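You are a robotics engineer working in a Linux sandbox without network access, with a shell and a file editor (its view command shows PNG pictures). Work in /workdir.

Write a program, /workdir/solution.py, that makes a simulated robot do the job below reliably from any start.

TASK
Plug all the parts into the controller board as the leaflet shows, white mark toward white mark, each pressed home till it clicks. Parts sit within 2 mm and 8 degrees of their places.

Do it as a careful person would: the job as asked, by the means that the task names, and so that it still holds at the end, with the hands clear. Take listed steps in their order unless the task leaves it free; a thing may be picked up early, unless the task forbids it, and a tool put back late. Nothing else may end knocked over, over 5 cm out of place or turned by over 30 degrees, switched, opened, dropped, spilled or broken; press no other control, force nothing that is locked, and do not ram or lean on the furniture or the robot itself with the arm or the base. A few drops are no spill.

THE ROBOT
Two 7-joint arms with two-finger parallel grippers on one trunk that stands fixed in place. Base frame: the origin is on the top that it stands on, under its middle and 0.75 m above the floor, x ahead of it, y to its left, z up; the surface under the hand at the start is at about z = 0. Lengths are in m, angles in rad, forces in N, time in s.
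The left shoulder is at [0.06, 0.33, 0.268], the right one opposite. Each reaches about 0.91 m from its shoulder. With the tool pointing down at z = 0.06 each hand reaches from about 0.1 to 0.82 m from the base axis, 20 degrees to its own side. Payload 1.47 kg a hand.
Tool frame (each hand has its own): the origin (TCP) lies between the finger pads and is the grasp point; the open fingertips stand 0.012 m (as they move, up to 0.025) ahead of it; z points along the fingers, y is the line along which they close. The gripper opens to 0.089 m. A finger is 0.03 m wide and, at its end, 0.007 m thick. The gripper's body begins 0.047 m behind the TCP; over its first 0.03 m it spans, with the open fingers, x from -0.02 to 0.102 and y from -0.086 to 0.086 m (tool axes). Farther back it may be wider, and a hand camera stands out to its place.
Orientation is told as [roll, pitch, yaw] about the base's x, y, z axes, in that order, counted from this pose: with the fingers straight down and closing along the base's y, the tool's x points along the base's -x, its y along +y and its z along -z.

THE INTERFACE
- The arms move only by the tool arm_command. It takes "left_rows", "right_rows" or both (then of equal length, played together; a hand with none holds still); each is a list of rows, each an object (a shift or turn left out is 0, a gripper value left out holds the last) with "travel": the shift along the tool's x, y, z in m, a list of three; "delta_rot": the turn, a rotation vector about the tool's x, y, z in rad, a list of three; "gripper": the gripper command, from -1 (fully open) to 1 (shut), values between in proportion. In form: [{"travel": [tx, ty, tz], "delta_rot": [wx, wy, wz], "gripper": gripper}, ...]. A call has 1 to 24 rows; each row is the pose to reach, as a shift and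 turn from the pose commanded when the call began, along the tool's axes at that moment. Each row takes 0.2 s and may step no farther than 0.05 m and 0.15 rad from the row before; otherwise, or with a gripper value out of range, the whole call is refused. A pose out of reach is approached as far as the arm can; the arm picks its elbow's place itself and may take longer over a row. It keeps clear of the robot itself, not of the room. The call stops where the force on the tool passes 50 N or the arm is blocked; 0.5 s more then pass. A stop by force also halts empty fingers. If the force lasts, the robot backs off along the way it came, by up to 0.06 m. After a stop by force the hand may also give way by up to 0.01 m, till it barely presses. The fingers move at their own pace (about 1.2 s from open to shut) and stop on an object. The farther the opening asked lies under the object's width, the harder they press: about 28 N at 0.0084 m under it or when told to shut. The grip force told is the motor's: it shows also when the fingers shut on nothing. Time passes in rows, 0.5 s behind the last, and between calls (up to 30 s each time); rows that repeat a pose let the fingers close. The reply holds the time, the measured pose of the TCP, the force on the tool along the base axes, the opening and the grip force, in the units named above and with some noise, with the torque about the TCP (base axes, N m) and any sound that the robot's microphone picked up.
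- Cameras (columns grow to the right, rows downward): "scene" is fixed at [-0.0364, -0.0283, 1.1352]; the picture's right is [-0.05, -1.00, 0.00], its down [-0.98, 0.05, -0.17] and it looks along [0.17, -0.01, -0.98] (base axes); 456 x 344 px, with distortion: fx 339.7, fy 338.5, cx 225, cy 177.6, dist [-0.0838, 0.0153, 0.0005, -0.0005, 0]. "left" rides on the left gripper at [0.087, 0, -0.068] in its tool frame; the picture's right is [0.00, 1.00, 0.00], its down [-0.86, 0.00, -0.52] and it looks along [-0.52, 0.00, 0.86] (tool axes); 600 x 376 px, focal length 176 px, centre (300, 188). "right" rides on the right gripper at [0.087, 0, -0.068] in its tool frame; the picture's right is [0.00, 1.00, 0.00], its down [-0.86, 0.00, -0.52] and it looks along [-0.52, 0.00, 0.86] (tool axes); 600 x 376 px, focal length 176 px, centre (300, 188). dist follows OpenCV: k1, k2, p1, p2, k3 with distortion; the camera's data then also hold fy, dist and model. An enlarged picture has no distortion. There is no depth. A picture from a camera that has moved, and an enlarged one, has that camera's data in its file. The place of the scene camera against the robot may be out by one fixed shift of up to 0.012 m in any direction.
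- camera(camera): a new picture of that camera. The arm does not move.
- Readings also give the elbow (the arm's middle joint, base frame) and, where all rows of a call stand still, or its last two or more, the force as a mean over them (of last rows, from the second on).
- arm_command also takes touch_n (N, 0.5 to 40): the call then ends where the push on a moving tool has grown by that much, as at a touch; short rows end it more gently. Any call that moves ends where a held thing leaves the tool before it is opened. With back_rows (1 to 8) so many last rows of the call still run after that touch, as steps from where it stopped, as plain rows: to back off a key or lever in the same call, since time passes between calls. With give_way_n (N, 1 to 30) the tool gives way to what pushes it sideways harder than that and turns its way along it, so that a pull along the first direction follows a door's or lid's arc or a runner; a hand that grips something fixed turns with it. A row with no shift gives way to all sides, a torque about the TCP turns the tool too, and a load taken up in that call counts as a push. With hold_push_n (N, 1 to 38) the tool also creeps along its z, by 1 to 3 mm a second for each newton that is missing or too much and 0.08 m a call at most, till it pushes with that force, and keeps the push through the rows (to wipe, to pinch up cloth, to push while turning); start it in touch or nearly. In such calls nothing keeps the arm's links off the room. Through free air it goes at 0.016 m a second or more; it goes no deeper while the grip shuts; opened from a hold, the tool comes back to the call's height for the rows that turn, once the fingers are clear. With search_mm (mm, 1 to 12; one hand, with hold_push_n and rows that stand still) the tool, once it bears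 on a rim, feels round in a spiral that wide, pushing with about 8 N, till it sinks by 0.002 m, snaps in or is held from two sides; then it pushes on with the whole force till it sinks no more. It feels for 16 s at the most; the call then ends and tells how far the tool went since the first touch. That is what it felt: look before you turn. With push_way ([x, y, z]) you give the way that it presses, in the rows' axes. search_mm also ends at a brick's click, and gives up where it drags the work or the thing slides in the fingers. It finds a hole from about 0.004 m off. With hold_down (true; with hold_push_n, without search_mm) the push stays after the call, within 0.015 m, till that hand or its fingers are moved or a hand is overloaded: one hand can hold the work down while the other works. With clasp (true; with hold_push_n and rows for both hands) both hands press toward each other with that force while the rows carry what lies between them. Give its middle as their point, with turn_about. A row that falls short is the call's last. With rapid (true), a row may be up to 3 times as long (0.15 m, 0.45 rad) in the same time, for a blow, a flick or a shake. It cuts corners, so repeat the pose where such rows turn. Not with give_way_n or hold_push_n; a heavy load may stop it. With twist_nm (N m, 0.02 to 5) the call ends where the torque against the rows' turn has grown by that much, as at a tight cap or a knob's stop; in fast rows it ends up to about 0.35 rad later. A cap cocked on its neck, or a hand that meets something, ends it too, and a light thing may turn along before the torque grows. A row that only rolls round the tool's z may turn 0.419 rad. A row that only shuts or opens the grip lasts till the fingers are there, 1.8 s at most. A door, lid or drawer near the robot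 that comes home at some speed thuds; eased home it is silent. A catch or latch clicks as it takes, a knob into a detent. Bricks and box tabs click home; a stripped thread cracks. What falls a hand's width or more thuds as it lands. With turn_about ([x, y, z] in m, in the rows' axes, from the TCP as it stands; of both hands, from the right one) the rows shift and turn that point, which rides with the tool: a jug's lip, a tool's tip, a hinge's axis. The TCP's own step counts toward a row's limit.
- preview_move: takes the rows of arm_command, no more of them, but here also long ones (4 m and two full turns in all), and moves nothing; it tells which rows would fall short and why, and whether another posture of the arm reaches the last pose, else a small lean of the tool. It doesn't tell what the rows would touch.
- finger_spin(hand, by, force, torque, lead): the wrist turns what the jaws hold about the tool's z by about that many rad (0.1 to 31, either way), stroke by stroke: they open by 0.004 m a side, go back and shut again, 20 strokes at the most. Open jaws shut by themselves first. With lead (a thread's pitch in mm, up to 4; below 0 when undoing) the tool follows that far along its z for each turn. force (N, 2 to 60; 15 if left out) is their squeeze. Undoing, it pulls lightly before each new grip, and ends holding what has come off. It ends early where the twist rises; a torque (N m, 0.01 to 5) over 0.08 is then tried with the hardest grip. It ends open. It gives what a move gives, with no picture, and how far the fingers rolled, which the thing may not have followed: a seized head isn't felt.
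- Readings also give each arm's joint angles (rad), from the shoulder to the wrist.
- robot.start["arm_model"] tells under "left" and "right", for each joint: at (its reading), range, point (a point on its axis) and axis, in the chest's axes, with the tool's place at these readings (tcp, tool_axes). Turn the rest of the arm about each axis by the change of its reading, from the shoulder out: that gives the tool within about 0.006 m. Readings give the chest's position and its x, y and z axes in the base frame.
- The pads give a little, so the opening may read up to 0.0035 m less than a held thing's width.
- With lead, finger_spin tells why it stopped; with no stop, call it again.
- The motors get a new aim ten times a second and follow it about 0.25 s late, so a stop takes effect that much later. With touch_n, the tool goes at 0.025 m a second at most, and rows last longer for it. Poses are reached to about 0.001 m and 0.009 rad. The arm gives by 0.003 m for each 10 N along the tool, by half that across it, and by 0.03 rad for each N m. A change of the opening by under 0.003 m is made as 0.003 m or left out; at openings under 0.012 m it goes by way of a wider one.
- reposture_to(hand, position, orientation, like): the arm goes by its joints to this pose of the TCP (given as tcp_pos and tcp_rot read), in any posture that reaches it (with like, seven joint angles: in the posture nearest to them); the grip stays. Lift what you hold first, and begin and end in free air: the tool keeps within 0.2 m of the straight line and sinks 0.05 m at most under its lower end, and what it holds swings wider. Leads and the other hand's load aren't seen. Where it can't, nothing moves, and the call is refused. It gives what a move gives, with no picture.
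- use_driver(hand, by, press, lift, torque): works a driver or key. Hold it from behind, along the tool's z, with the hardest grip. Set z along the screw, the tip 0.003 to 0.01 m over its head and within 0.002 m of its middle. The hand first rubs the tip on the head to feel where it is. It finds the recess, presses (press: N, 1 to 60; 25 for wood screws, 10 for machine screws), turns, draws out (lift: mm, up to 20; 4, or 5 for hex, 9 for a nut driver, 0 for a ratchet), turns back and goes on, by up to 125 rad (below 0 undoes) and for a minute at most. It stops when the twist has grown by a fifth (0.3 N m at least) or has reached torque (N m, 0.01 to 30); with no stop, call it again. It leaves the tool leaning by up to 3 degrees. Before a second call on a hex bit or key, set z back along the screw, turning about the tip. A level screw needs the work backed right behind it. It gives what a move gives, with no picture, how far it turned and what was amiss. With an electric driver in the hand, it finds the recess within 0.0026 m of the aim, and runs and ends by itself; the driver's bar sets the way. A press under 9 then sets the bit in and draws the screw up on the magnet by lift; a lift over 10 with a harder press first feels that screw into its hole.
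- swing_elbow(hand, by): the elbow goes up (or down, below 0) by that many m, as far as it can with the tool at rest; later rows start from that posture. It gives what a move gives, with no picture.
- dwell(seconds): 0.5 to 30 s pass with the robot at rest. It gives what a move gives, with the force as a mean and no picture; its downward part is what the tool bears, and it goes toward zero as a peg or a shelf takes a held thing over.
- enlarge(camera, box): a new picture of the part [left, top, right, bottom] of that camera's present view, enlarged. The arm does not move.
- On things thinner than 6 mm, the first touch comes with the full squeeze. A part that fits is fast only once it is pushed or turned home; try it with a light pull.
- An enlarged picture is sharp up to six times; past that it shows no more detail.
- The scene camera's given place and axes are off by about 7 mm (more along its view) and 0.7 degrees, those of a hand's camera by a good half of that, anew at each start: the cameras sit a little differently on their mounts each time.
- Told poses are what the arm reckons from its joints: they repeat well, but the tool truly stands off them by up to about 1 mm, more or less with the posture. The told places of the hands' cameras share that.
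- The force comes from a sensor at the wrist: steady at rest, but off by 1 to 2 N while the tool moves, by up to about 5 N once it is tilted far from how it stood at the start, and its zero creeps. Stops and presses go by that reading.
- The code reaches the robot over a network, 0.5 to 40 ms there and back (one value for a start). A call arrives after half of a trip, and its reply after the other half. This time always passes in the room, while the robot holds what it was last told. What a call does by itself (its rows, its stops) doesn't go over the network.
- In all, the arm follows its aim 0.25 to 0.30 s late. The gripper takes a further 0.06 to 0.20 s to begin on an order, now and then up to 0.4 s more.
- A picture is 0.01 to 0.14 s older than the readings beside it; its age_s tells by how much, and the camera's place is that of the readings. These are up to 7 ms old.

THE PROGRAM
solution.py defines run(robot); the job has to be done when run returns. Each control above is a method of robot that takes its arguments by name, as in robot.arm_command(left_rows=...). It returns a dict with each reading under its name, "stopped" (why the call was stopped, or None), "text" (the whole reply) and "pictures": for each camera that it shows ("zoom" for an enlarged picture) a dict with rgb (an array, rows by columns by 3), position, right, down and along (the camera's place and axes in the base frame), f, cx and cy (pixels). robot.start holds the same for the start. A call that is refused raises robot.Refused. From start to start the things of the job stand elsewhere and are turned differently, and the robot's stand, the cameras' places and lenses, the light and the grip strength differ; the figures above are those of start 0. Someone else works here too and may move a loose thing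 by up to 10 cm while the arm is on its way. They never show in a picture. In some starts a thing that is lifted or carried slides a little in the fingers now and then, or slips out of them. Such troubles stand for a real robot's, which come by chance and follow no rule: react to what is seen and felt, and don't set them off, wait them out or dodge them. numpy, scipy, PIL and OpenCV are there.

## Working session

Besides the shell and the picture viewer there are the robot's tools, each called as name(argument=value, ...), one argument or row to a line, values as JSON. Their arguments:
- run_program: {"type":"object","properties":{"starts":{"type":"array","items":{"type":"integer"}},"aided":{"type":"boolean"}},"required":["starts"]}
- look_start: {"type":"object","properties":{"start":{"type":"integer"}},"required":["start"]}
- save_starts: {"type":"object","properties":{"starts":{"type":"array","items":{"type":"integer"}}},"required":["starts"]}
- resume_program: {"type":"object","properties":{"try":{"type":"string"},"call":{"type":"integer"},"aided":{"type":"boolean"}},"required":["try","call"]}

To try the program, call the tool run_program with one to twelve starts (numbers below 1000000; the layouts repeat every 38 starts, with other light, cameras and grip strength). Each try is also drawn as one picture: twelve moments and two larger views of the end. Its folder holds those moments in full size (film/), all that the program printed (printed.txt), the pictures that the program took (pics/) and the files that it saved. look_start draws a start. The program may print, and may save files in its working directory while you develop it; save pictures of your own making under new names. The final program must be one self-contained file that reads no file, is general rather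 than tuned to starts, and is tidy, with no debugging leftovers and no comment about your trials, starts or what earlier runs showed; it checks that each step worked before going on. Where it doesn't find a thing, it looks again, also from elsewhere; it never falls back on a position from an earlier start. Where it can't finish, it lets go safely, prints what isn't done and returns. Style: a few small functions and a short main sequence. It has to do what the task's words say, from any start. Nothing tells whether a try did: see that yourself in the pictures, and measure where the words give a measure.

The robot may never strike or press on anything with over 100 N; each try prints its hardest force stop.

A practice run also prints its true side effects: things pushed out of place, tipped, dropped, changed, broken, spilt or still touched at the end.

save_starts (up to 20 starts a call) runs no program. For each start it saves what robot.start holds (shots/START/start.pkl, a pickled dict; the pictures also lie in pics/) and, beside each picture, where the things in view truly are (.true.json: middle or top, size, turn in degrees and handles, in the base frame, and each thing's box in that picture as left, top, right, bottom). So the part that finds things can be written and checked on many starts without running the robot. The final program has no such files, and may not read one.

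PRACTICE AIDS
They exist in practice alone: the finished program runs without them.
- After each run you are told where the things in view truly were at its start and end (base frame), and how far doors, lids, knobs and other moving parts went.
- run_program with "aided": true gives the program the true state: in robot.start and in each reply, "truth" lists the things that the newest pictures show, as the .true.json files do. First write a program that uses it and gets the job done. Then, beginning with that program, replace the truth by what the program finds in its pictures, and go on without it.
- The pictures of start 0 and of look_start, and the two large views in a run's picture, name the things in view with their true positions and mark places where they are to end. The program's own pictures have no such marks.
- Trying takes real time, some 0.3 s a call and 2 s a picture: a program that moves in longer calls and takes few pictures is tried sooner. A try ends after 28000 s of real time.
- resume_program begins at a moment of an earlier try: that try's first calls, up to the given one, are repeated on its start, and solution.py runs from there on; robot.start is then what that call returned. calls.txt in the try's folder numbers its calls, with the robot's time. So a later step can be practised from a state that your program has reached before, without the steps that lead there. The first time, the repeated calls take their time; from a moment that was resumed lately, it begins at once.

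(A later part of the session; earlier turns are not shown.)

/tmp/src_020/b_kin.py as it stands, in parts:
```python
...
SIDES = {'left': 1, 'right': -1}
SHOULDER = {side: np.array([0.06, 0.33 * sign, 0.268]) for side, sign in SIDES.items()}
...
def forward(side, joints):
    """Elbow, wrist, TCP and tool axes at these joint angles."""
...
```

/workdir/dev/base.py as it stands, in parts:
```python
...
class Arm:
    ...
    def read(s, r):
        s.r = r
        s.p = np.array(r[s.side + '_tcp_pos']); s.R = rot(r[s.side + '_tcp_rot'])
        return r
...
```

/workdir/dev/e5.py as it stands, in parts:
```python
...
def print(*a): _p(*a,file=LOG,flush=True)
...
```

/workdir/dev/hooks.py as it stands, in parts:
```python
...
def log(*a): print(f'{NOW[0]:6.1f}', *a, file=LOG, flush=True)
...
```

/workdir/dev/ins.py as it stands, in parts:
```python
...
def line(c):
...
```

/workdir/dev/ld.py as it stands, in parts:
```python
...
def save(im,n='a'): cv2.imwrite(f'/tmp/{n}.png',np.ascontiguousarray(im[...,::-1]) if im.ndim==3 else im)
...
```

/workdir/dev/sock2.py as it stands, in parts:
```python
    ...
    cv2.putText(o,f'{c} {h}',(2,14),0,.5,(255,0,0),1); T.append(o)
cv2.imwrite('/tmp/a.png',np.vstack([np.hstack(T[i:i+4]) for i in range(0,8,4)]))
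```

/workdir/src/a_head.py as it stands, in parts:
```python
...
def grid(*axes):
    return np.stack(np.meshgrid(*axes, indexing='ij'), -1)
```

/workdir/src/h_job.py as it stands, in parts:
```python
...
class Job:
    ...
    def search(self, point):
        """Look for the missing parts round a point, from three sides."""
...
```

```bash
cd /workdir && cat dev/hooks.py dev/x5.py dev/ld.py lg.sh mk.sh; ls runs | tail -20; ls runs/021_start21 | head -50; tail -c 3000 runs/021_start21/log.txt
```

```text
# ======== dev logging (not part of the final program)
import pickle, time, re, traceback
np.set_printoptions(precision=1, suppress=True, linewidth=200)
LOG = open('log.txt', 'w'); NOW = [0]; TRUTH = [None]; NPIC = [0]; BOARD = [None]
def log(*a): print(f'{NOW[0]:6.1f}', *a, file=LOG, flush=True)
class Spy:
    def __init__(s, r): s.r, s.start, s.Refused, s.n = r, r.start, r.Refused, 0
    def __getattr__(s, name):
        def f(**k):
            s.n += 1
            try: rep = getattr(s.r, name)(**k)
            except s.Refused as e: log('  REFUSED', name, e, np.array(k.get('like', [])), np.array(k.get('position', [])) * 1e3); raise
            NOW[0] = rep.get('time_s', NOW[0]); TRUTH[0] = rep.get('truth', TRUTH[0])
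            side = k.get('hand') or ('left' if 'left_rows' in k else 'right' if 'right_rows' in k else None)
            extra = ' | '.join(l for l in rep['text'].split('\n') if not re.match(r'(time_s|left_|right_|chest|\w+ joints allow)', l))
            if name in ('arm_command', 'reposture_to'):
                o = {a: b for a, b in k.items() if a in ('touch_n', 'hold_push_n', 'search_mm')}
                log(f'  #{s.n} {name[:3]} {side[0]}', np.array(rep[side + '_tcp_pos']) * 1e3, 'F', np.array(rep[side + '_force']), f"w {rep[side + '_grip_width'] * 1e3:.1f}", o or '',
                    str(np.array(rep[side + '_joint angles'])) + ('*' if np.abs(np.array(rep[side + '_joint angles']) - k['like']).max() > .3 else '') if 'like' in k else '', rep['stopped'] or '', extra[:300])
            elif name == 'preview_move' and 'every row' not in extra: log('  preview', extra[:300])
            return rep
        return f
def pdesc(p):
    T = p.pose; d = T[:3, 0] if T[2, 2] > .7 else T[:3, 2]
    return f"{p.kind.name} {p.middle() * 1e3} tilt {np.degrees(np.arccos(np.clip(T[2, 2], -1, 1))):.0f} dir {np.degrees(np.arctan2(d[1], d[0])):.0f} up {'xyz'[np.abs(T[2, :3]).argmax()]} m {p.margin:.0f}"
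def tdesc(T): return f"({T[:3, 3] * 1e3} tilt {np.degrees(np.arcsin(np.clip(-T[2, 0], -1, 1))):.0f} yaw {np.degrees(np.arctan2(-T[0, 1], T[1, 1])):.0f})"
def near_truth(point):
    if not TRUTH[0]: return ''
    T = TRUTH[0]; T = T['things'] if isinstance(T, dict) and 'things' in T else T
    if isinstance(T, dict): T = [t for v in T.values() for t in (v['things'] if isinstance(v, dict) else v)]
    T = [t for t in T if 'centre' in t]
    if not T: return ''
    t = min(T, key=lambda t: np.linalg.norm(t['centre'] - point)); return f"TRUE {t['name'][:12]} err {(point - t['centre']) * 1e3} yaw {t.get('yaw')} tilt {t.get('tilt')}"
def hook(owner, name, after=None, before=None):
    f = owner[name] if isinstance(owner, dict) else getattr(owner, name)
    def g(*a, **k):
        t = time.process_time()
        if before: before(*a, **k)
        try: r = f(*a, **k)
        except Trouble as e: log('!!', name, type(e).__name__, e if not isinstance(e, Barred) else tdesc(e.args[1])); raise
        if after: after(r, time.process_time() - t, *a, **k)
        return r
    owner.__setitem__(name, g) if isinstance(owner, dict) else setattr(owner, name, g)
def dump(name, views):
    pickle.dump([(v.arm.side, v.arm.mount, v.arm.cast, BOARD[0], v.told, v.focal, v.centre, cv2.imencode('.png', v.rgb)[1], v.opening) for v in views], open(name, 'wb'))
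def shot(view, tag):
    NPIC[0] += 1; dump(f'v{NPIC[0]:03}_{tag}.pkl', [view]); return NPIC[0]
def all_truth():
    T = TRUTH[0] or []; T = T['things'] if isinstance(T, dict) and 'things' in T else T
    if isinstance(T, dict): T = [t for v in T.values() for t in (v['things'] if isinstance(v, dict) else v)]
    return [t for t in T if 'centre' in t]
def before_seek(b, views): OLD[0] = list(b.loose); BOARD[0] = b.board
def after_seek(r, t, b, views):
    tag = 'survey' if len(views) == 4 else 'search'
    dump(f'{tag}{int(NOW[0])}.pkl', views); log(f'SEEK {tag} {t:.0f}s', len(b.loose), 'board', b.board[:3, 3] * 1e3, 'missing', [k.name for k in b.missing().elements()])
    if tag == 'survey': pickle.dump(((b.ground.astype('f2'), b.slopes.astype('f2')), b.level, b.board, [(p.kind.name, p.pose) for p in b.loose], [SOCKETS.index(s) for s in b.seated]), open(f'bench{int(NOW[0])}.pkl', 'wb'))
    else: pickle.dump((b.board, [(p.kind.name, p.pose) for p in OLD[0]], [SOCKETS.index(s) for s in b.seated], all_truth()), open(f'state{int(NOW[0])}.pkl', 'wb'))
    for p in b.loose:
        if p not in OLD[0]: log('    ' if tag == 'survey' else 'FOUND', pdesc(p), near_truth(p.middle()) if tag == 'search' else '')
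hook(Bench, 'seek', after_seek, before_seek)
hook(Bench, 'inspect', lambda r, t, b, p, v: log(f'INSPECT v{shot(v, "part")} {t:.1f}s', r, pdesc(p), 'q', np.array([a.belief(p.kind, p.pose) for a in p.patches]), near_truth(p.middle())))
hook(Planner, 'plan', lambda s, t, P: log(f'PLAN {t:.1f}s', P.kind.name, s and f"{s.grip.arm.side} c {s.cost:.1f} w {s.grip.width * 1e3:.1f} {tdesc(P.part.pose @ np.linalg.inv(s.grip.hold))} -> {'SEAT' if s.seats else 'spot'} {tdesc(s.goal @ np.linalg.inv(s.grip.hold))}"))
OLD = [None, None]
def after_sight(r, t, view, board, point):
    if r is not None: BOARD[0] = r
    log(f'SIGHT v{shot(view, "board")}', r is not None and (len(match_marks(view, find_marks(view, .15), r)[1]), (apply(r @ np.linalg.inv(board), point) - point) * 1e3),
        near_truth(apply(view.arm.tool, view.arm.load.min(0) / 2 + view.arm.load.max(0) / 2)) if len(view.arm.load) else '')
hook(globals(), 'sight_board', after_sight)
hook(Arm, 'insert', lambda r, t, arm, tool, depth: log('INSERT', r, 'click' if arm.clicked else 'silent', (arm.tool - tool)[:3, 3] * 1e3), lambda arm, tool, depth: log('HOME', tool[:3, 3] * 1e3))
def before_take(job, part, grip, exactly): OLD[1:] = [grip, part]; log('TAKE', part.kind.name)
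hook(Job, 'take', None, before_take)
hook(globals(), 'calibrate', lambda r, t, arm, views, b: log('CAL', arm.side, arm.mount[:3, 3] * 1e3, rotvec(arm.mount[:3, :3]) * 1e3, r is not None and r[:3, 3] * 1e3))
for _n in ('advance', 'survey', 'search'): hook(Job, _n)
hook(Job, 'press', None, lambda j, arm, k, seat: log('PRESS top', (seat[2, 3] + k.size[2] + reach(0)) * 1e3))
hook(Job, 'put_back', None, lambda *a: log('PUTBACK'))
hook(Job, 'fill', lambda r, t, job, s: log('FILLED', s.kind.name, s in job.seated))
class Enough(BaseException): pass
def cap(job, socket):
    if NOW[0] > CAP: raise Enough
CAP = 3300
_advance = Job.advance
Job.advance = lambda job, socket: cap(job, socket) or _advance(job, socket)
_run = run
def run(robot):
    try: _run(Spy(robot))
    except Enough: log('CAPPED')
    except Exception: log(traceback.format_exc()); raise

# ======== dev: drop each part on the board once
CAP = 5000; RNG = np.random.default_rng(int(time.time())); DROPPED = set(); CUR = [None]
hook(Job, 'fill', None, lambda job, s: CUR.__setitem__(0, s))
_insert = Arm.insert
def insert(arm, tool, depth):
    if CUR[0] not in DROPPED:
        DROPPED.add(CUR[0]); a = RNG.uniform(0, 6.3); r = RNG.uniform(0, .05) * (RNG.uniform() < .7)
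        arm.move(pose((r * np.cos(a), r * np.sin(a), RNG.uniform(.05, .08))) @ tool)
        log('DROP', CUR[0].kind.name, arm.tool[:3, 3] * 1e3); arm.load = []; arm.grip(arm.width + .012)
        raise Trouble('dropped for practice')
    return _insert(arm, tool, depth)
Arm.insert = insert
import glob,pickle,sys,json,time
for f in sorted(glob.glob('/workdir/src/[a-h]_*.py')): exec(compile(open(f).read(),f,'exec'))
np.set_printoptions(precision=2,suppress=True,linewidth=170)
class FakeArm:
    def __init__(s,side): s.side,s.mount,s.board,s.width=side,np.eye(4),None,.0887; s.joints=np.array([0,0,0,2,0,1.2,0.])
    def hovers(s,t): return False
    def parked(s): return False
def load(n):
    A={s:FakeArm(s) for s in SIDES}
    V=[View(A[s],p,cv2.imdecode(im,1)) for s,p,im in pickle.load(open(sorted(glob.glob(f'/workdir/runs/01[01]_start{n}/out.pkl'))[-1],'rb'))]
    return A,V
def truth(n):
    T={}
    for c in ['scene','left','right']:
        for t in json.load(open(f'/workdir/shots/{n}/pics/000_{c}.true.json'))['things']: T[(t['name'],tuple(t['centre']))]=t
    return list(T.values())
def save(im,n='a'): cv2.imwrite(f'/tmp/{n}.png',np.ascontiguousarray(im[...,::-1]) if im.ndim==3 else im)
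def cal(n,pr=False):
    A,V=load(n)
    for k,s in enumerate(SIDES):
        W=V[5*k:5*k+5]; b=find_board(W[0],find_marks(W[0],.2)); c=0; A[s].board=calibrate(A[s],W,raised(b,BOARD_TOP-b[2,3]))
        if pr:
            M=[match_marks(v,find_marks(v,.08),A[s].board) for v in W]
            print(n,s,c,[len(m[1]) for m in M],np.array([np.abs(mark_errors([m],A[s].board)).mean()*.2 for m in M if len(m[1])]),A[s].mount[:3,3]*1000,rotvec(A[s].mount[:3,:3])*1000,A[s].board[:2,3]*1000,round(np.degrees(rotvec(A[s].board[:3,:3])[2]),2))
    return A,[V[i] for i in (0,4,5,9)]
def warp(v,P):
    uv=v.project(P).astype('f4'); return cv2.remap(v.rgb,uv[...,0],uv[...,1],cv2.INTER_LINEAR)
NAMES={'plug-in relay':RELAY,'smoothing capacitor':CAPACITOR,'two-way terminal plug':PLUGS[0],'three-way terminal plug':PLUGS[1],'four-way terminal plug':PLUGS[2],'yellow plug-in fuse':FUSES[0],'red plug-in fuse':FUSES[1],'motor driver module':DRIVER,'processor module':PROCESSOR,'plug-in buzzer':BUZZER,'display module':DISPLAY,'orange pointer knob':KNOB}
def desc(p):
    T=p.pose; up=T[2,2]>.7; d=T[:3,0] if up else T[:3,2]
    return f"{p.kind.name[:9]:9} {(p.middle()*1e3).round(1)} tilt {np.degrees(np.arccos(np.clip(T[2,2],-1,1))):.0f} dir {np.degrees(np.arctan2(d[1],d[0])):.0f} up {'xyz'[np.abs(T[2,:3]).argmax()]} m {p.margin:.0f}"
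def overlay(v,p,r=.04,g=.0004):
    m=p.middle(); P=Patch(v,m,g,(),(2*r,2*r)); im=v.sample(sheet(P.corner,P.shape,g)).copy(); c=np.zeros(P.shape,'u1'); d,w=P.draw(p.kind,p.pose); c[w[1:]]=d
    e=(c!=np.roll(c,1,0))|(c!=np.roll(c,1,1)); im[e]=im[e]//2+(127,0,127); return im[::-1,::-1]
KINDS={s.kind.name:s.kind for s in SOCKETS}
def mkbench(ground,level,B,S):
    if isinstance(ground,tuple): return Bench(*(np.round(g.astype('f4'),4) for g in ground),level,B,S)
    tall=(ground>.0095)&(np.abs(ground-.017)>1e-4)&(np.arange(1000)[:,None]>400)
    return Bench(ground*~tall,ground*tall,level,B,S)
def bench(run,i=0):
    f=sorted(glob.glob(f'/workdir/runs/{run}'+('' if run[-1]=='/' else '*/')+'bench*.pkl'),key=lambda f:int(f.split('bench')[1][:-4]))[i]
    ground,level,B,P,*S=pickle.load(open(f,'rb')); b=mkbench(ground,level,B,[SOCKETS[i] for i in sum(S,[])]); b.loose=[Part(KINDS[k],T) for k,T in P]; return b
def TP(p,tilt,yaw): return pose(np.array(p)*MM,turn(2,np.radians(yaw))@turn(1,-np.radians(tilt))@DOWN)
def arm_at(side,q,w=.089,board=None):
    a=Arm.__new__(Arm); a.side=side; a.joints=np.array(q,float); a.tool=pose(*forward(side,a.joints)[2:]); a.width=w; a.load=np.zeros((0,3)); g=a.sign=SIDES[side]; a.home=viewpoint((0.2,0.6*g,0.47),0.6*g,0.2); a.board=board; return a
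def views(pat):
    out=[]
    for f in sorted(glob.glob('/workdir/runs/'+pat)):
        for side,mount,cast,board,told,focal,centre,im,*op in pickle.load(open(f,'rb')):
            v=View.__new__(View); v.arm=FakeArm(side); v.arm.mount,v.arm.cast,v.arm.board=mount,cast,board; v.told,v.focal,v.centre,v.rgb=told,focal,centre,cv2.imdecode(im,1); v.opening=(op or [.0887])[0]; out.append(v)
    return out
def getbench(n):
    if glob.glob(f'/workdir/runs/017_start{n}/bench*'): return bench(f'017_start{n}/')
    ground,level,B,P=pickle.load(open(f'/tmp/bench{n}.pkl','rb')); b=mkbench(ground,level,B,[]); b.loose=[Part(list(NAMES.values())[k],T) for k,T in P]; return b
def compare(n,b,tol=3):
    T=[t for t in truth(n%38) if t['name'] in NAMES]; seen=set()
    for p in b.loose:
        t=min(T,key=lambda t:np.linalg.norm(t['centre']-p.middle())); e=(p.middle()-t['centre'])*1e3
        if np.linalg.norm(e)<20: seen.add(id(t))
        if np.linalg.norm(e)<20 and (NAMES[t['name']] is not p.kind or np.linalg.norm(e)>tol): print(' ',n,desc(p),'|',t['name'],e.round(1),t['yaw'],t['tilt'])
    for t in T:
        if id(t) not in seen and not any(np.linalg.norm(np.subtract(t['centre'],u['centre']))<.01 for u in T if id(u) in seen): print(' ',n,'MISSED',t['name'],t['centre'],t['yaw'],t['tilt'])
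#!/bin/bash
# lg.sh RUN [from] [to]: log between times
awk -v a=${2:-0} -v b=${3:-1e9} '$1+0>=a && $1+0<=b' /workdir/runs/$1*/log.txt | sed "s/  */ /g; s/\[ /[/g; s/^ //; s/{'touch_n': /T/; s/{'hold_push_n': /P/; s/'search_mm': /S/; s/stopped in row [0-9]* ([a-z]* hand): the force on the tool changed by as much as was asked[^|]*/TOUCH /g; s/stopped in row [0-9]* ([a-z]* hand): it sank and bears again, or is held from two sides/SANK/g; s/the [a-z]* tool went since the first touch//; s/; the commanded pose is now the measured one//g; s/ arm / /; s/reposture_to it found no way there; nothing moved//" | grep -v '^[0-9.]* [a-z0-9 -]* \[.*\] tilt [0-9]* dir' | cut -c1-${W:-200}
#!/bin/bash
# mk.sh [extra dev files]: builds solution.py
cd /workdir; cat src/[a-h]_*.py "$@" > solution.py; python -c "import ast;ast.parse(open('solution.py').read())"; wc -l solution.py
017_start21
017_start22
017_start23
017_start25
017_start31
017_start37
017_start4
018_start0
018_start14
018_start16
018_start2
018_start21
018_start3
018_start5
018_start7
019_start2
019_start3
020_start11
020_start2
021_start21
bench1259.pkl
bench1546.pkl
bench1803.pkl
bench2075.pkl
bench59.pkl
calls.txt
film
film.png
log.txt
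pics
printed.txt
search1203.pkl
search1216.pkl
search1317.pkl
search1344.pkl
search1371.pkl
search1385.pkl
search1411.pkl
search1430.pkl
search1452.pkl
search1472.pkl
search1489.pkl
search150.pkl
search1508.pkl
search1594.pkl
search1612.pkl
search1638.pkl
search1652.pkl
search1671.pkl
search1691.pkl
search1710.pkl
search1730.pkl
search1748.pkl
search1766.pkl
search1858.pkl
search1876.pkl
search1904.pkl
search1918.pkl
search1944.pkl
search1962.pkl
search1984.pkl
search2005.pkl
search2023.pkl
search2042.pkl
search2133.pkl
search2161.pkl
search2189.pkl
search2202.pkl
search2228.pkl
search2246.pkl
 [-2.4  0.1  1.   2.9 -2.3 -1.1  0.2] [261.6 341.5 172.2]
2383.3   REFUSED reposture_to it found no way there; nothing moved [-1.8  0.1  0.3  2.9 -2.3 -1.1  0.1] [261.6 341.5 172.2]
2383.3   REFUSED reposture_to it found no way there; nothing moved [-2.8  0.3  1.3  2.9 -2.4 -1.   0.3] [261.6 341.5 172.2]
2383.3   REFUSED reposture_to it found no way there; nothing moved [-2.8  0.5  1.5  2.9 -2.6 -0.8  0.6] [261.6 341.5 172.2]
2383.3   REFUSED reposture_to it found no way there; nothing moved [-2.8  0.8  1.6  2.8 -2.8 -0.7  1. ] [261.6 341.5 172.2]
2383.3 !! survey Barred ([310.3 219.3 357.5] tilt -19 yaw -0)
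2383.3   REFUSED reposture_to it found no way there; nothing moved [-1.5 -0.3  0.2  2.9 -2.3 -1.5  0.5] [261.6 341.5 262.2]
2383.3   REFUSED reposture_to it found no way there; nothing moved [-2.4  0.1  1.   2.9 -2.3 -1.1  0.2] [261.6 341.5 172.2]
2383.3   REFUSED reposture_to it found no way there; nothing moved [-1.8  0.1  0.3  2.9 -2.3 -1.1  0.1] [261.6 341.5 172.2]
2383.3   REFUSED reposture_to it found no way there; nothing moved [-2.8  0.3  1.3  2.9 -2.4 -1.   0.3] [261.6 341.5 172.2]
2383.3   REFUSED reposture_to it found no way there; nothing moved [-2.8  0.5  1.5  2.9 -2.6 -0.8  0.6] [261.6 341.5 172.2]
2383.3   REFUSED reposture_to it found no way there; nothing moved [-2.8  0.8  1.6  2.8 -2.8 -0.7  1. ] [261.6 341.5 172.2]
2383.3 !! survey Barred ([410.3 219.3 357.5] tilt -19 yaw -0)
2383.3   REFUSED reposture_to it found no way there; nothing moved [-1.5 -0.3  0.2  2.9 -2.3 -1.5  0.5] [261.6 341.5 262.2]
2383.3   REFUSED reposture_to it found no way there; nothing moved [-2.4  0.1  1.   2.9 -2.3 -1.1  0.2] [261.6 341.5 172.2]
2383.3   REFUSED reposture_to it found no way there; nothing moved [-1.8  0.1  0.3  2.9 -2.3 -1.1  0.1] [261.6 341.5 172.2]
2383.3   REFUSED reposture_to it found no way there; nothing moved [-2.8  0.3  1.3  2.9 -2.4 -1.   0.3] [261.6 341.5 172.2]
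2383.3   REFUSED reposture_to it found no way there; nothing moved [-2.8  0.5  1.5  2.9 -2.6 -0.8  0.6] [261.6 341.5 172.2]
2383.3   REFUSED reposture_to it found no way there; nothing moved [-2.8  0.8  1.6  2.8 -2.8 -0.7  1. ] [261.6 341.5 172.2]
2383.3 !! survey Barred ([370.3 219.3 357.5] tilt -19 yaw -0)
2383.3 FILLED display False
2383.3   REFUSED reposture_to it found no way there; nothing moved [-1.5 -0.3  0.2  2.9 -2.3 -1.5  0.5] [261.6 341.5 262.2]
2383.3   REFUSED reposture_to it found no way there; nothing moved [-2.4  0.1  1.   2.9 -2.3 -1.1  0.2] [261.6 341.5 172.2]
2383.3   REFUSED reposture_to it found no way there; nothing moved [-1.8  0.1  0.3  2.9 -2.3 -1.1  0.1] [261.6 341.5 172.2]
2383.3   REFUSED reposture_to it found no way there; nothing moved [-2.8  0.3  1.3  2.9 -2.4 -1.   0.3] [261.6 341.5 172.2]
2383.3   REFUSED reposture_to it found no way there; nothing moved [-2.8  0.5  1.5  2.9 -2.6 -0.8  0.6] [261.6 341.5 172.2]
2383.3   REFUSED reposture_to it found no way there; nothing moved [-2.8  0.8  1.6  2.8 -2.8 -0.7  1. ] [261.6 341.5 172.2]
```

```bash
cd /workdir && grep -n "blocked" runs/021_start21/log.txt | head; n=$(grep -n "blocked" runs/021_start21/log.txt | head -1 | cut -d: -f1); sed -n "$((n-25)),$((n+12))p" runs/021_start21/log.txt | cut -c1-260; cat runs/021_start21/printed.txt | sort | uniq -c | sort -rn | head -20; ls runs/021_start21/film
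```

```text
1054:2373.5   #1360 rep l [248.4 368.1 184. ] F [-0.5 -0.6 -0.3] w 28.1  [-1.7 -0.   0.3  2.8 -2.4 -1.2  0.5]* stopped (left hand): the arm was blocked (arm near the robot's body); the commanded pose is now the measured one stops so far: 1 | stopped (left hand): the arm was blocked (arm near the robot's body); the commanded pose is now the measured one
1063:2383.3 !! advance Lost stopped (left hand): the arm was blocked (arm near the robot's body); the commanded pose is now the measured one
2343.5   REFUSED reposture_to it found no way there; nothing moved [-2.8  0.5  1.4  2.9 -2.6 -0.9  0.6] [260.  341.2 172.5]
2346.4   #1336 rep l [294.6 625.5 117.7] F [-0.1 -0.3  0.1] w 88.4  [-2.7 -0.2  1.4  2.5 -2.1 -0.5  1.3]  
2348.3   #1337 rep l [260.  340.6 112.3] F [-0.8 -0.5  0.1] w 88.4  [-2.2  0.5  0.7  2.9 -2.5 -0.7  0.2]  
2349.4 INSPECT v204 0.4s True relay [272.2 331.2  16. ] tilt 90 dir 137 up y m 175 q [1.7] TRUE plug-in rela err [ 2.2 -0.8 -0. ] yaw -43.0 tilt 90
2349.4 PLAN 10.2s relay left c 13.8 w 28.0 ([260.8 341.9  32.5] tilt -60 yaw 137) -> spot ([296.  336.2  37.3] tilt 30 yaw 167)
2349.4 TAKE relay
2361.4   #1341 arm l [260.8 341.5 112.4] F [-0.5 -0.5  0.1] w 38.0    
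2365.2   #1342 arm l [260.6 341.2  32.2] F [-0.5 -0.5  0.1] w 38.0 {'touch_n': 7}   
2366.4   #1343 arm l [260.6 341.2  32.2] F [-0.6 -0.6  0.3] w 28.1    
2367.5   #1344 arm l [261.1 342.3 112.8] F [-0.9 -0.8  0. ] w 28.1    
2367.5   REFUSED reposture_to it found no way there; nothing moved [-1.5 -0.3  0.1  2.9 -2.3 -1.5  0.5] [261.1 342.3 262.8]
2367.5   REFUSED reposture_to it found no way there; nothing moved [-1.9  0.1  0.4  2.9 -2.4 -1.1  0.3] [248.6 357.2 161.7]
2369.3   #1347 rep l [249.1 349.3 130.4] F [-0.8 -0.9 -0.6] w 28.1  [-2.   0.3  0.5  2.9 -2.4 -0.9  0.2]  
2369.3   REFUSED reposture_to it found no way there; nothing moved [-1.9  0.1  0.4  2.9 -2.4 -1.1  0.3] [248.6 357.2 161.7]
2369.3   REFUSED reposture_to it found no way there; nothing moved [-1.9  0.2  0.4  2.9 -2.4 -1.   0.3] [248.1 354.1 145.2]
2369.3   REFUSED reposture_to it found no way there; nothing moved [-2.4 -0.1  1.   2.9 -2.3 -1.3  0.3] [249.1 349.3 190.4]
2369.3   REFUSED reposture_to it found no way there; nothing moved [-2.2  0.1  0.8  2.9 -2.3 -1.1  0.3] [252.3 355.1 169.2]
2369.3   REFUSED reposture_to it found no way there; nothing moved [-2.1  0.2  0.6  2.9 -2.4 -1.   0.3] [252.1 354.  152.1]
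2369.3   REFUSED reposture_to it found no way there; nothing moved [-2.   0.2  0.6  2.9 -2.4 -1.   0.2] [251.  352.2 142. ]
2369.3   REFUSED reposture_to it found no way there; nothing moved [-2.8 -0.2  1.3  2.9 -2.3 -1.4  0.2] [249.1 349.3 190.4]
2369.3   REFUSED reposture_to it found no way there; nothing moved [-2.4  0.   0.9  2.9 -2.3 -1.1  0.2] [253.5 358.1 176.7]
2369.3   REFUSED reposture_to it found no way there; nothing moved [-2.2  0.2  0.7  2.9 -2.4 -1.   0.2] [253.6 357.  158.3]
2369.3   REFUSED reposture_to it found no way there; nothing moved [-2.1  0.2  0.6  2.9 -2.4 -1.   0.2] [252.2 354.1 145.7]
2369.3   REFUSED reposture_to it found no way there; nothing moved [-1.2 -0.4 -0.1  2.8 -2.4 -1.5  0.8] [249.1 349.3 280.4]
2372.7   #1359 rep l [248.4 368.3 184. ] F [-0.3 -0.3 -0.2] w 28.1  [-1.7 -0.   0.3  2.8 -2.4 -1.2  0.5]  
2373.5   #1360 rep l [248.4 368.1 184. ] F [-0.5 -0.6 -0.3] w 28.1  [-1.7 -0.   0.3  2.8 -2.4 -1.2  0.5]* stopped (left hand): the arm was blocked (arm near the robot's body); the commanded pose is now the measured one stops so far: 1 | stopped (left hand): th
2373.5 PUTBACK
2374.2   #1361 arm l [248.4 368.2 184. ] F [-0.4 -0.7 -0.3] w 28.1    stops so far: 1
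2374.2   REFUSED reposture_to it found no way there; nothing moved [-2.3  0.6  0.8  2.9 -2.5 -0.7  0.2] [261.1 341.7 112.2]
2375.9   #1363 rep l [241.7 354.9 130.7] F [-0.4 -0.4  0. ] w 28.1  [-1.9  0.2  0.4  2.8 -2.4 -1.   0.4]  stops so far: 1
2377.1   #1364 rep l [261.  341.9 112.4] F [-0.5 -0.4 -0.2] w 28.1  [-2.2  0.5  0.7  2.9 -2.4 -0.7  0.2]  stops so far: 1
2381.2   #1366 arm l [261.9 341.2  32.1] F [-0.3 -0.5  0.6] w 28.1 {'touch_n': 5}  stopped in row 3 (left hand): the force on the tool changed by as much as was asked; the commanded pose now lies on the row's line, as far along as the tool got stops so far: 1 
2382.2   #1367 arm l [261.9 341.2  32.1] F [-0.4 -0.4  0.2] w 38.0    stops so far: 1
2383.3   #1368 arm l [261.6 341.5 112.2] F [-0.4 -0.6 -0.2] w 38.0    stops so far: 1
2383.3 !! advance Lost stopped (left hand): the arm was blocked (arm near the robot's body); the commanded pose is now the measured one
2383.3   REFUSED reposture_to it found no way there; nothing moved [-1.5 -0.3  0.2  2.9 -2.3 -1.5  0.5] [261.6 341.5 262.2]
2383.3   REFUSED reposture_to it found no way there; nothing moved [-2.4  0.1  1.   2.9 -2.3 -1.1  0.2] [261.6 341.5 172.2]
2383.3   REFUSED reposture_to it found no way there; nothing moved [-1.8  0.1  0.3  2.9 -2.3 -1.1  0.1] [261.6 341.5 172.2]
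     11 the red fuse is not where it seemed to be
      5 dropped for practice
      3 no red fuse is in sight and in reach
      1 stopped (left hand): the arm was blocked (arm near the robot's body); the commanded pose is now the measured one
      1 Not plugged in: red fuse, relay, relay, relay, capacitor, capacitor, motor driver, motor driver, buzzer, processor, knob, knob, display
00_0s.png
01_48s.png
02_136s.png
03_259s.png
04_409s.png
05_648s.png
06_1027s.png
07_1293s.png
08_1601s.png
09_1971s.png
10_2424s.png
11_2880s.png
```

```bash
cd /workdir && cat > dev/t_ref.py <<'EOF'
exec(open('/workdir/dev/ld.py').read())
import re
ok=[];no=[]
num=lambda s:np.array([float(x) for x in s.split()])
for f in glob.glob('/workdir/runs/0[12]*/log.txt'):
    for l in open(f):
        m=re.search(r'rep ([lr]) \[([^\]]*)\] F .* w \S+\s+\[([^\]]*)\]',l)
        if m:
            s='left' if m[1]=='l' else 'right'; q=num(m[3])
            if len(q)==7: ok.append((s,q,num(m[2]),f.split('/')[-2]))
        m=re.search(r'REFUSED reposture_to.*\[([^\]]*)\] \[([^\]]*)\]',l)
        if m:
            q=num(m[1]);p=num(m[2])
            if len(q)==7:
                s=min(SIDES,key=lambda s:np.linalg.norm(forward(s,q)[2]*1e3-p)); no.append((s,q,p,f.split('/')[-2]))
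def feat(s,q):
    e,w,t,R=forward(s,q); d=w-SHOULDER[s]
    seg=np.linspace(w,t,8)-SHOULDER[s]
    return np.hypot(*d[:2]),d[2],np.hypot(*seg[:,:2].T).min(),q[3],q[5]
import matplotlib; matplotlib.use('agg'); import matplotlib.pyplot as P
A=np.array([feat(s,q) for s,q,_,_ in ok]);B=np.array([feat(s,q) for s,q,_,_ in no]); print(len(A),len(B))
fig,ax=P.subplots(1,2,figsize=(14,7))
ax[0].plot(A[:,0],A[:,1],'g.',B[:,0],B[:,1],'rx'); ax[0].grid(); ax[1].plot(A[:,3],A[:,4],'g.',B[:,3],B[:,4],'rx'); P.savefig('/tmp/a.png')
EOF
timeout 120 python dev/t_ref.py
```

```text
Traceback (most recent call last):
  File "/workdir/dev/t_ref.py", line 20, in <module>
    import matplotlib; matplotlib.use('agg'); import matplotlib.pyplot as P
    ^^^^^^^^^^^^^^^^^
ModuleNotFoundError: No module named 'matplotlib'
```

```bash
cd /workdir && python - <<'EOF'
s=open('dev/t_ref.py').read()
s=s[:s.index('import matplotlib')]+'''
A=np.array([feat(s,q) for s,q,_,_ in ok]);B=np.array([feat(s,q) for s,q,_,_ in no]); print(len(A),len(B))
im=np.full((800,1600,3),255,'u1')
for v in np.arange(0,.8,.05):
    cv2.line(im,(int(v*1200),0),(int(v*1200),800),(200,200,200)); cv2.putText(im,f'{v:.2f}',(int(v*1200),790),0,.35,(0,0,0))
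for v in np.arange(-.25,.45,.05):
    cv2.line(im,(0,int(500-v*1200)),(800,int(500-v*1200)),(200,200,200)); cv2.putText(im,f'{v:.2f}',(0,int(500-v*1200)),0,.35,(0,0,0))
for v in np.arange(0,3.2,.2):
    cv2.line(im,(int(800+v*250),0),(int(800+v*250),800),(200,200,200)); cv2.putText(im,f'{v:.1f}',(int(800+v*250),790),0,.35,(0,0,0))
for v in np.arange(-1.6,3.2,.4):
    cv2.line(im,(800,int(500-v*150)),(1600,int(500-v*150)),(200,200,200)); cv2.putText(im,f'{v:.1f}',(800,int(500-v*150)),0,.35,(0,0,0))
for X,c,r in ((B,(255,0,0),4),(A,(0,150,0),2)):
    for a in X:
        cv2.circle(im,(int(a[0]*1200),int(500-a[1]*1200)),r,c,-1); cv2.circle(im,(int(800+a[3]*250+np.random.randn()*3),int(500-a[4]*150+np.random.randn()*3)),r,c,-1)
save(im)
'''
open('dev/t_ref.py','w').write(s)
EOF
timeout 120 python dev/t_ref.py
```

```text
4509 1081
```

View /tmp/a.png

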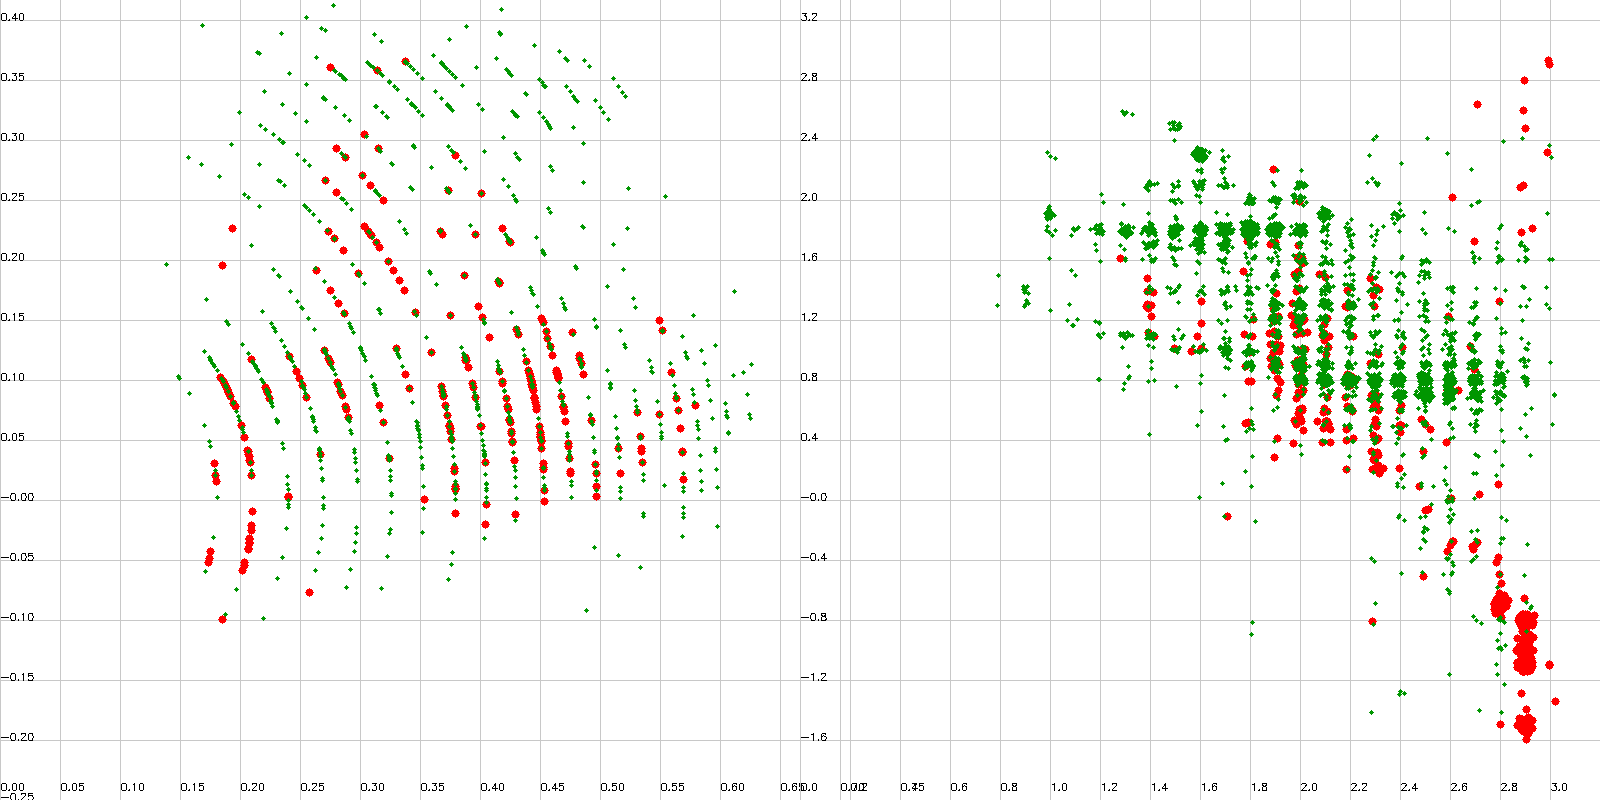

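```bash
cd /workdir && cat dev/ed.py dev/t_drop.py dev/t_all.py; cp -r src /tmp/src_021
```

```text
def sub(f,a,b,new):
    s=open(f).read(); i=s.index(a); j=s.index(b,i); open(f,'w').write(s[:i]+new+s[j:])
def rep(f,a,b):
    s=open(f).read(); assert a in s,a; open(f,'w').write(s.replace(a,b))
exec(open('dev/ld.py').read())
tiles=[]
for a in sys.argv[1:]:
    run,t=a.split(':'); V=views(f'{run}/survey{t}.pkl'); _,_,B,P,*S=pickle.load(open(f'runs/{run}/bench{t}.pkl','rb'))
    S=[SOCKETS[i] for i in sum(S,[])]; t0=time.time()
    b=Bench(*map_ground(V,B),B,S); b.seek(V)
    old=[Part(KINDS[k],T) for k,T in P]
    print(a,f'{time.time()-t0:.0f}s',len(b.loose),'old',len(old),'missing',[k.name for k in b.missing().elements()])
    for p in b.loose:
        odd=(b.fixed>b.ground)[cells(p.middle())] or not b.level[cells(p.middle())]
        if odd or not any(o.kind is p.kind and np.linalg.norm(o.middle()-p.middle())<.005 for o in old):
            pp=nearest_patches(V,p.middle(),b.known())
            print('   new',desc(p),np.array([x.belief(p.kind,p.pose) for x in pp]))
            W=sorted(V,key=lambda v:np.linalg.norm(v.camera()[:3,3]-p.middle()))[:2]
            im=np.hstack([overlay(v,p) for v in W]).copy(); cv2.putText(im,a[4:]+' '+p.kind.name,(2,12),0,.45,(255,255,0)); tiles.append(im)
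    for o in old:
        if not any(o.kind is p.kind and np.linalg.norm(o.middle()-p.middle())<.005 for p in b.loose): print('   old',desc(o))
while len(tiles)%4: tiles.append(0*tiles[0])
if tiles: save(np.vstack([np.hstack(tiles[i:i+4]) for i in range(0,len(tiles),4)]))
exec(open('dev/ld.py').read())
exec(open('dev/t_plan.py').read().split("\n",1)[1].split("if __name__")[0])
def gb(n):
    if glob.glob(f'/workdir/runs/018_start{n}/bench*') and not glob.glob(f'/workdir/runs/017_start{n}/bench*'): return bench(f'018_start{n}/')
    return getbench(n)
if __name__=='__main__':
  for n in map(int,sys.argv[1:]):
    b=gb(n); A=[FakeArm(s) for s in SIDES]; print('START',n,b.board[:2,3]*1e3,len(b.loose)); T0=time.time(); N=0
    for so in SOCKETS:
        ps=[p for p in b.loose if p.kind is so.kind]
        if not ps: print('  no',so.kind.name); continue
        p=min(ps,key=lambda p:flips(p.kind,p.pose))
        for _ in range(5):
            t=time.time(); st=Planner(b,A,p,so,[]).plan(); N+=1
            print(f"  {desc(p)[:-4]} {time.time()-t:.1f}s",st and sdesc(st,p.pose),flush=True)
            if st is None or st.seats: break
            p.pose=st.goal
        b.loose.remove(p); b.seated.append(so)
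    print('TOTAL',n,N,round(time.time()-T0),flush=True)
```

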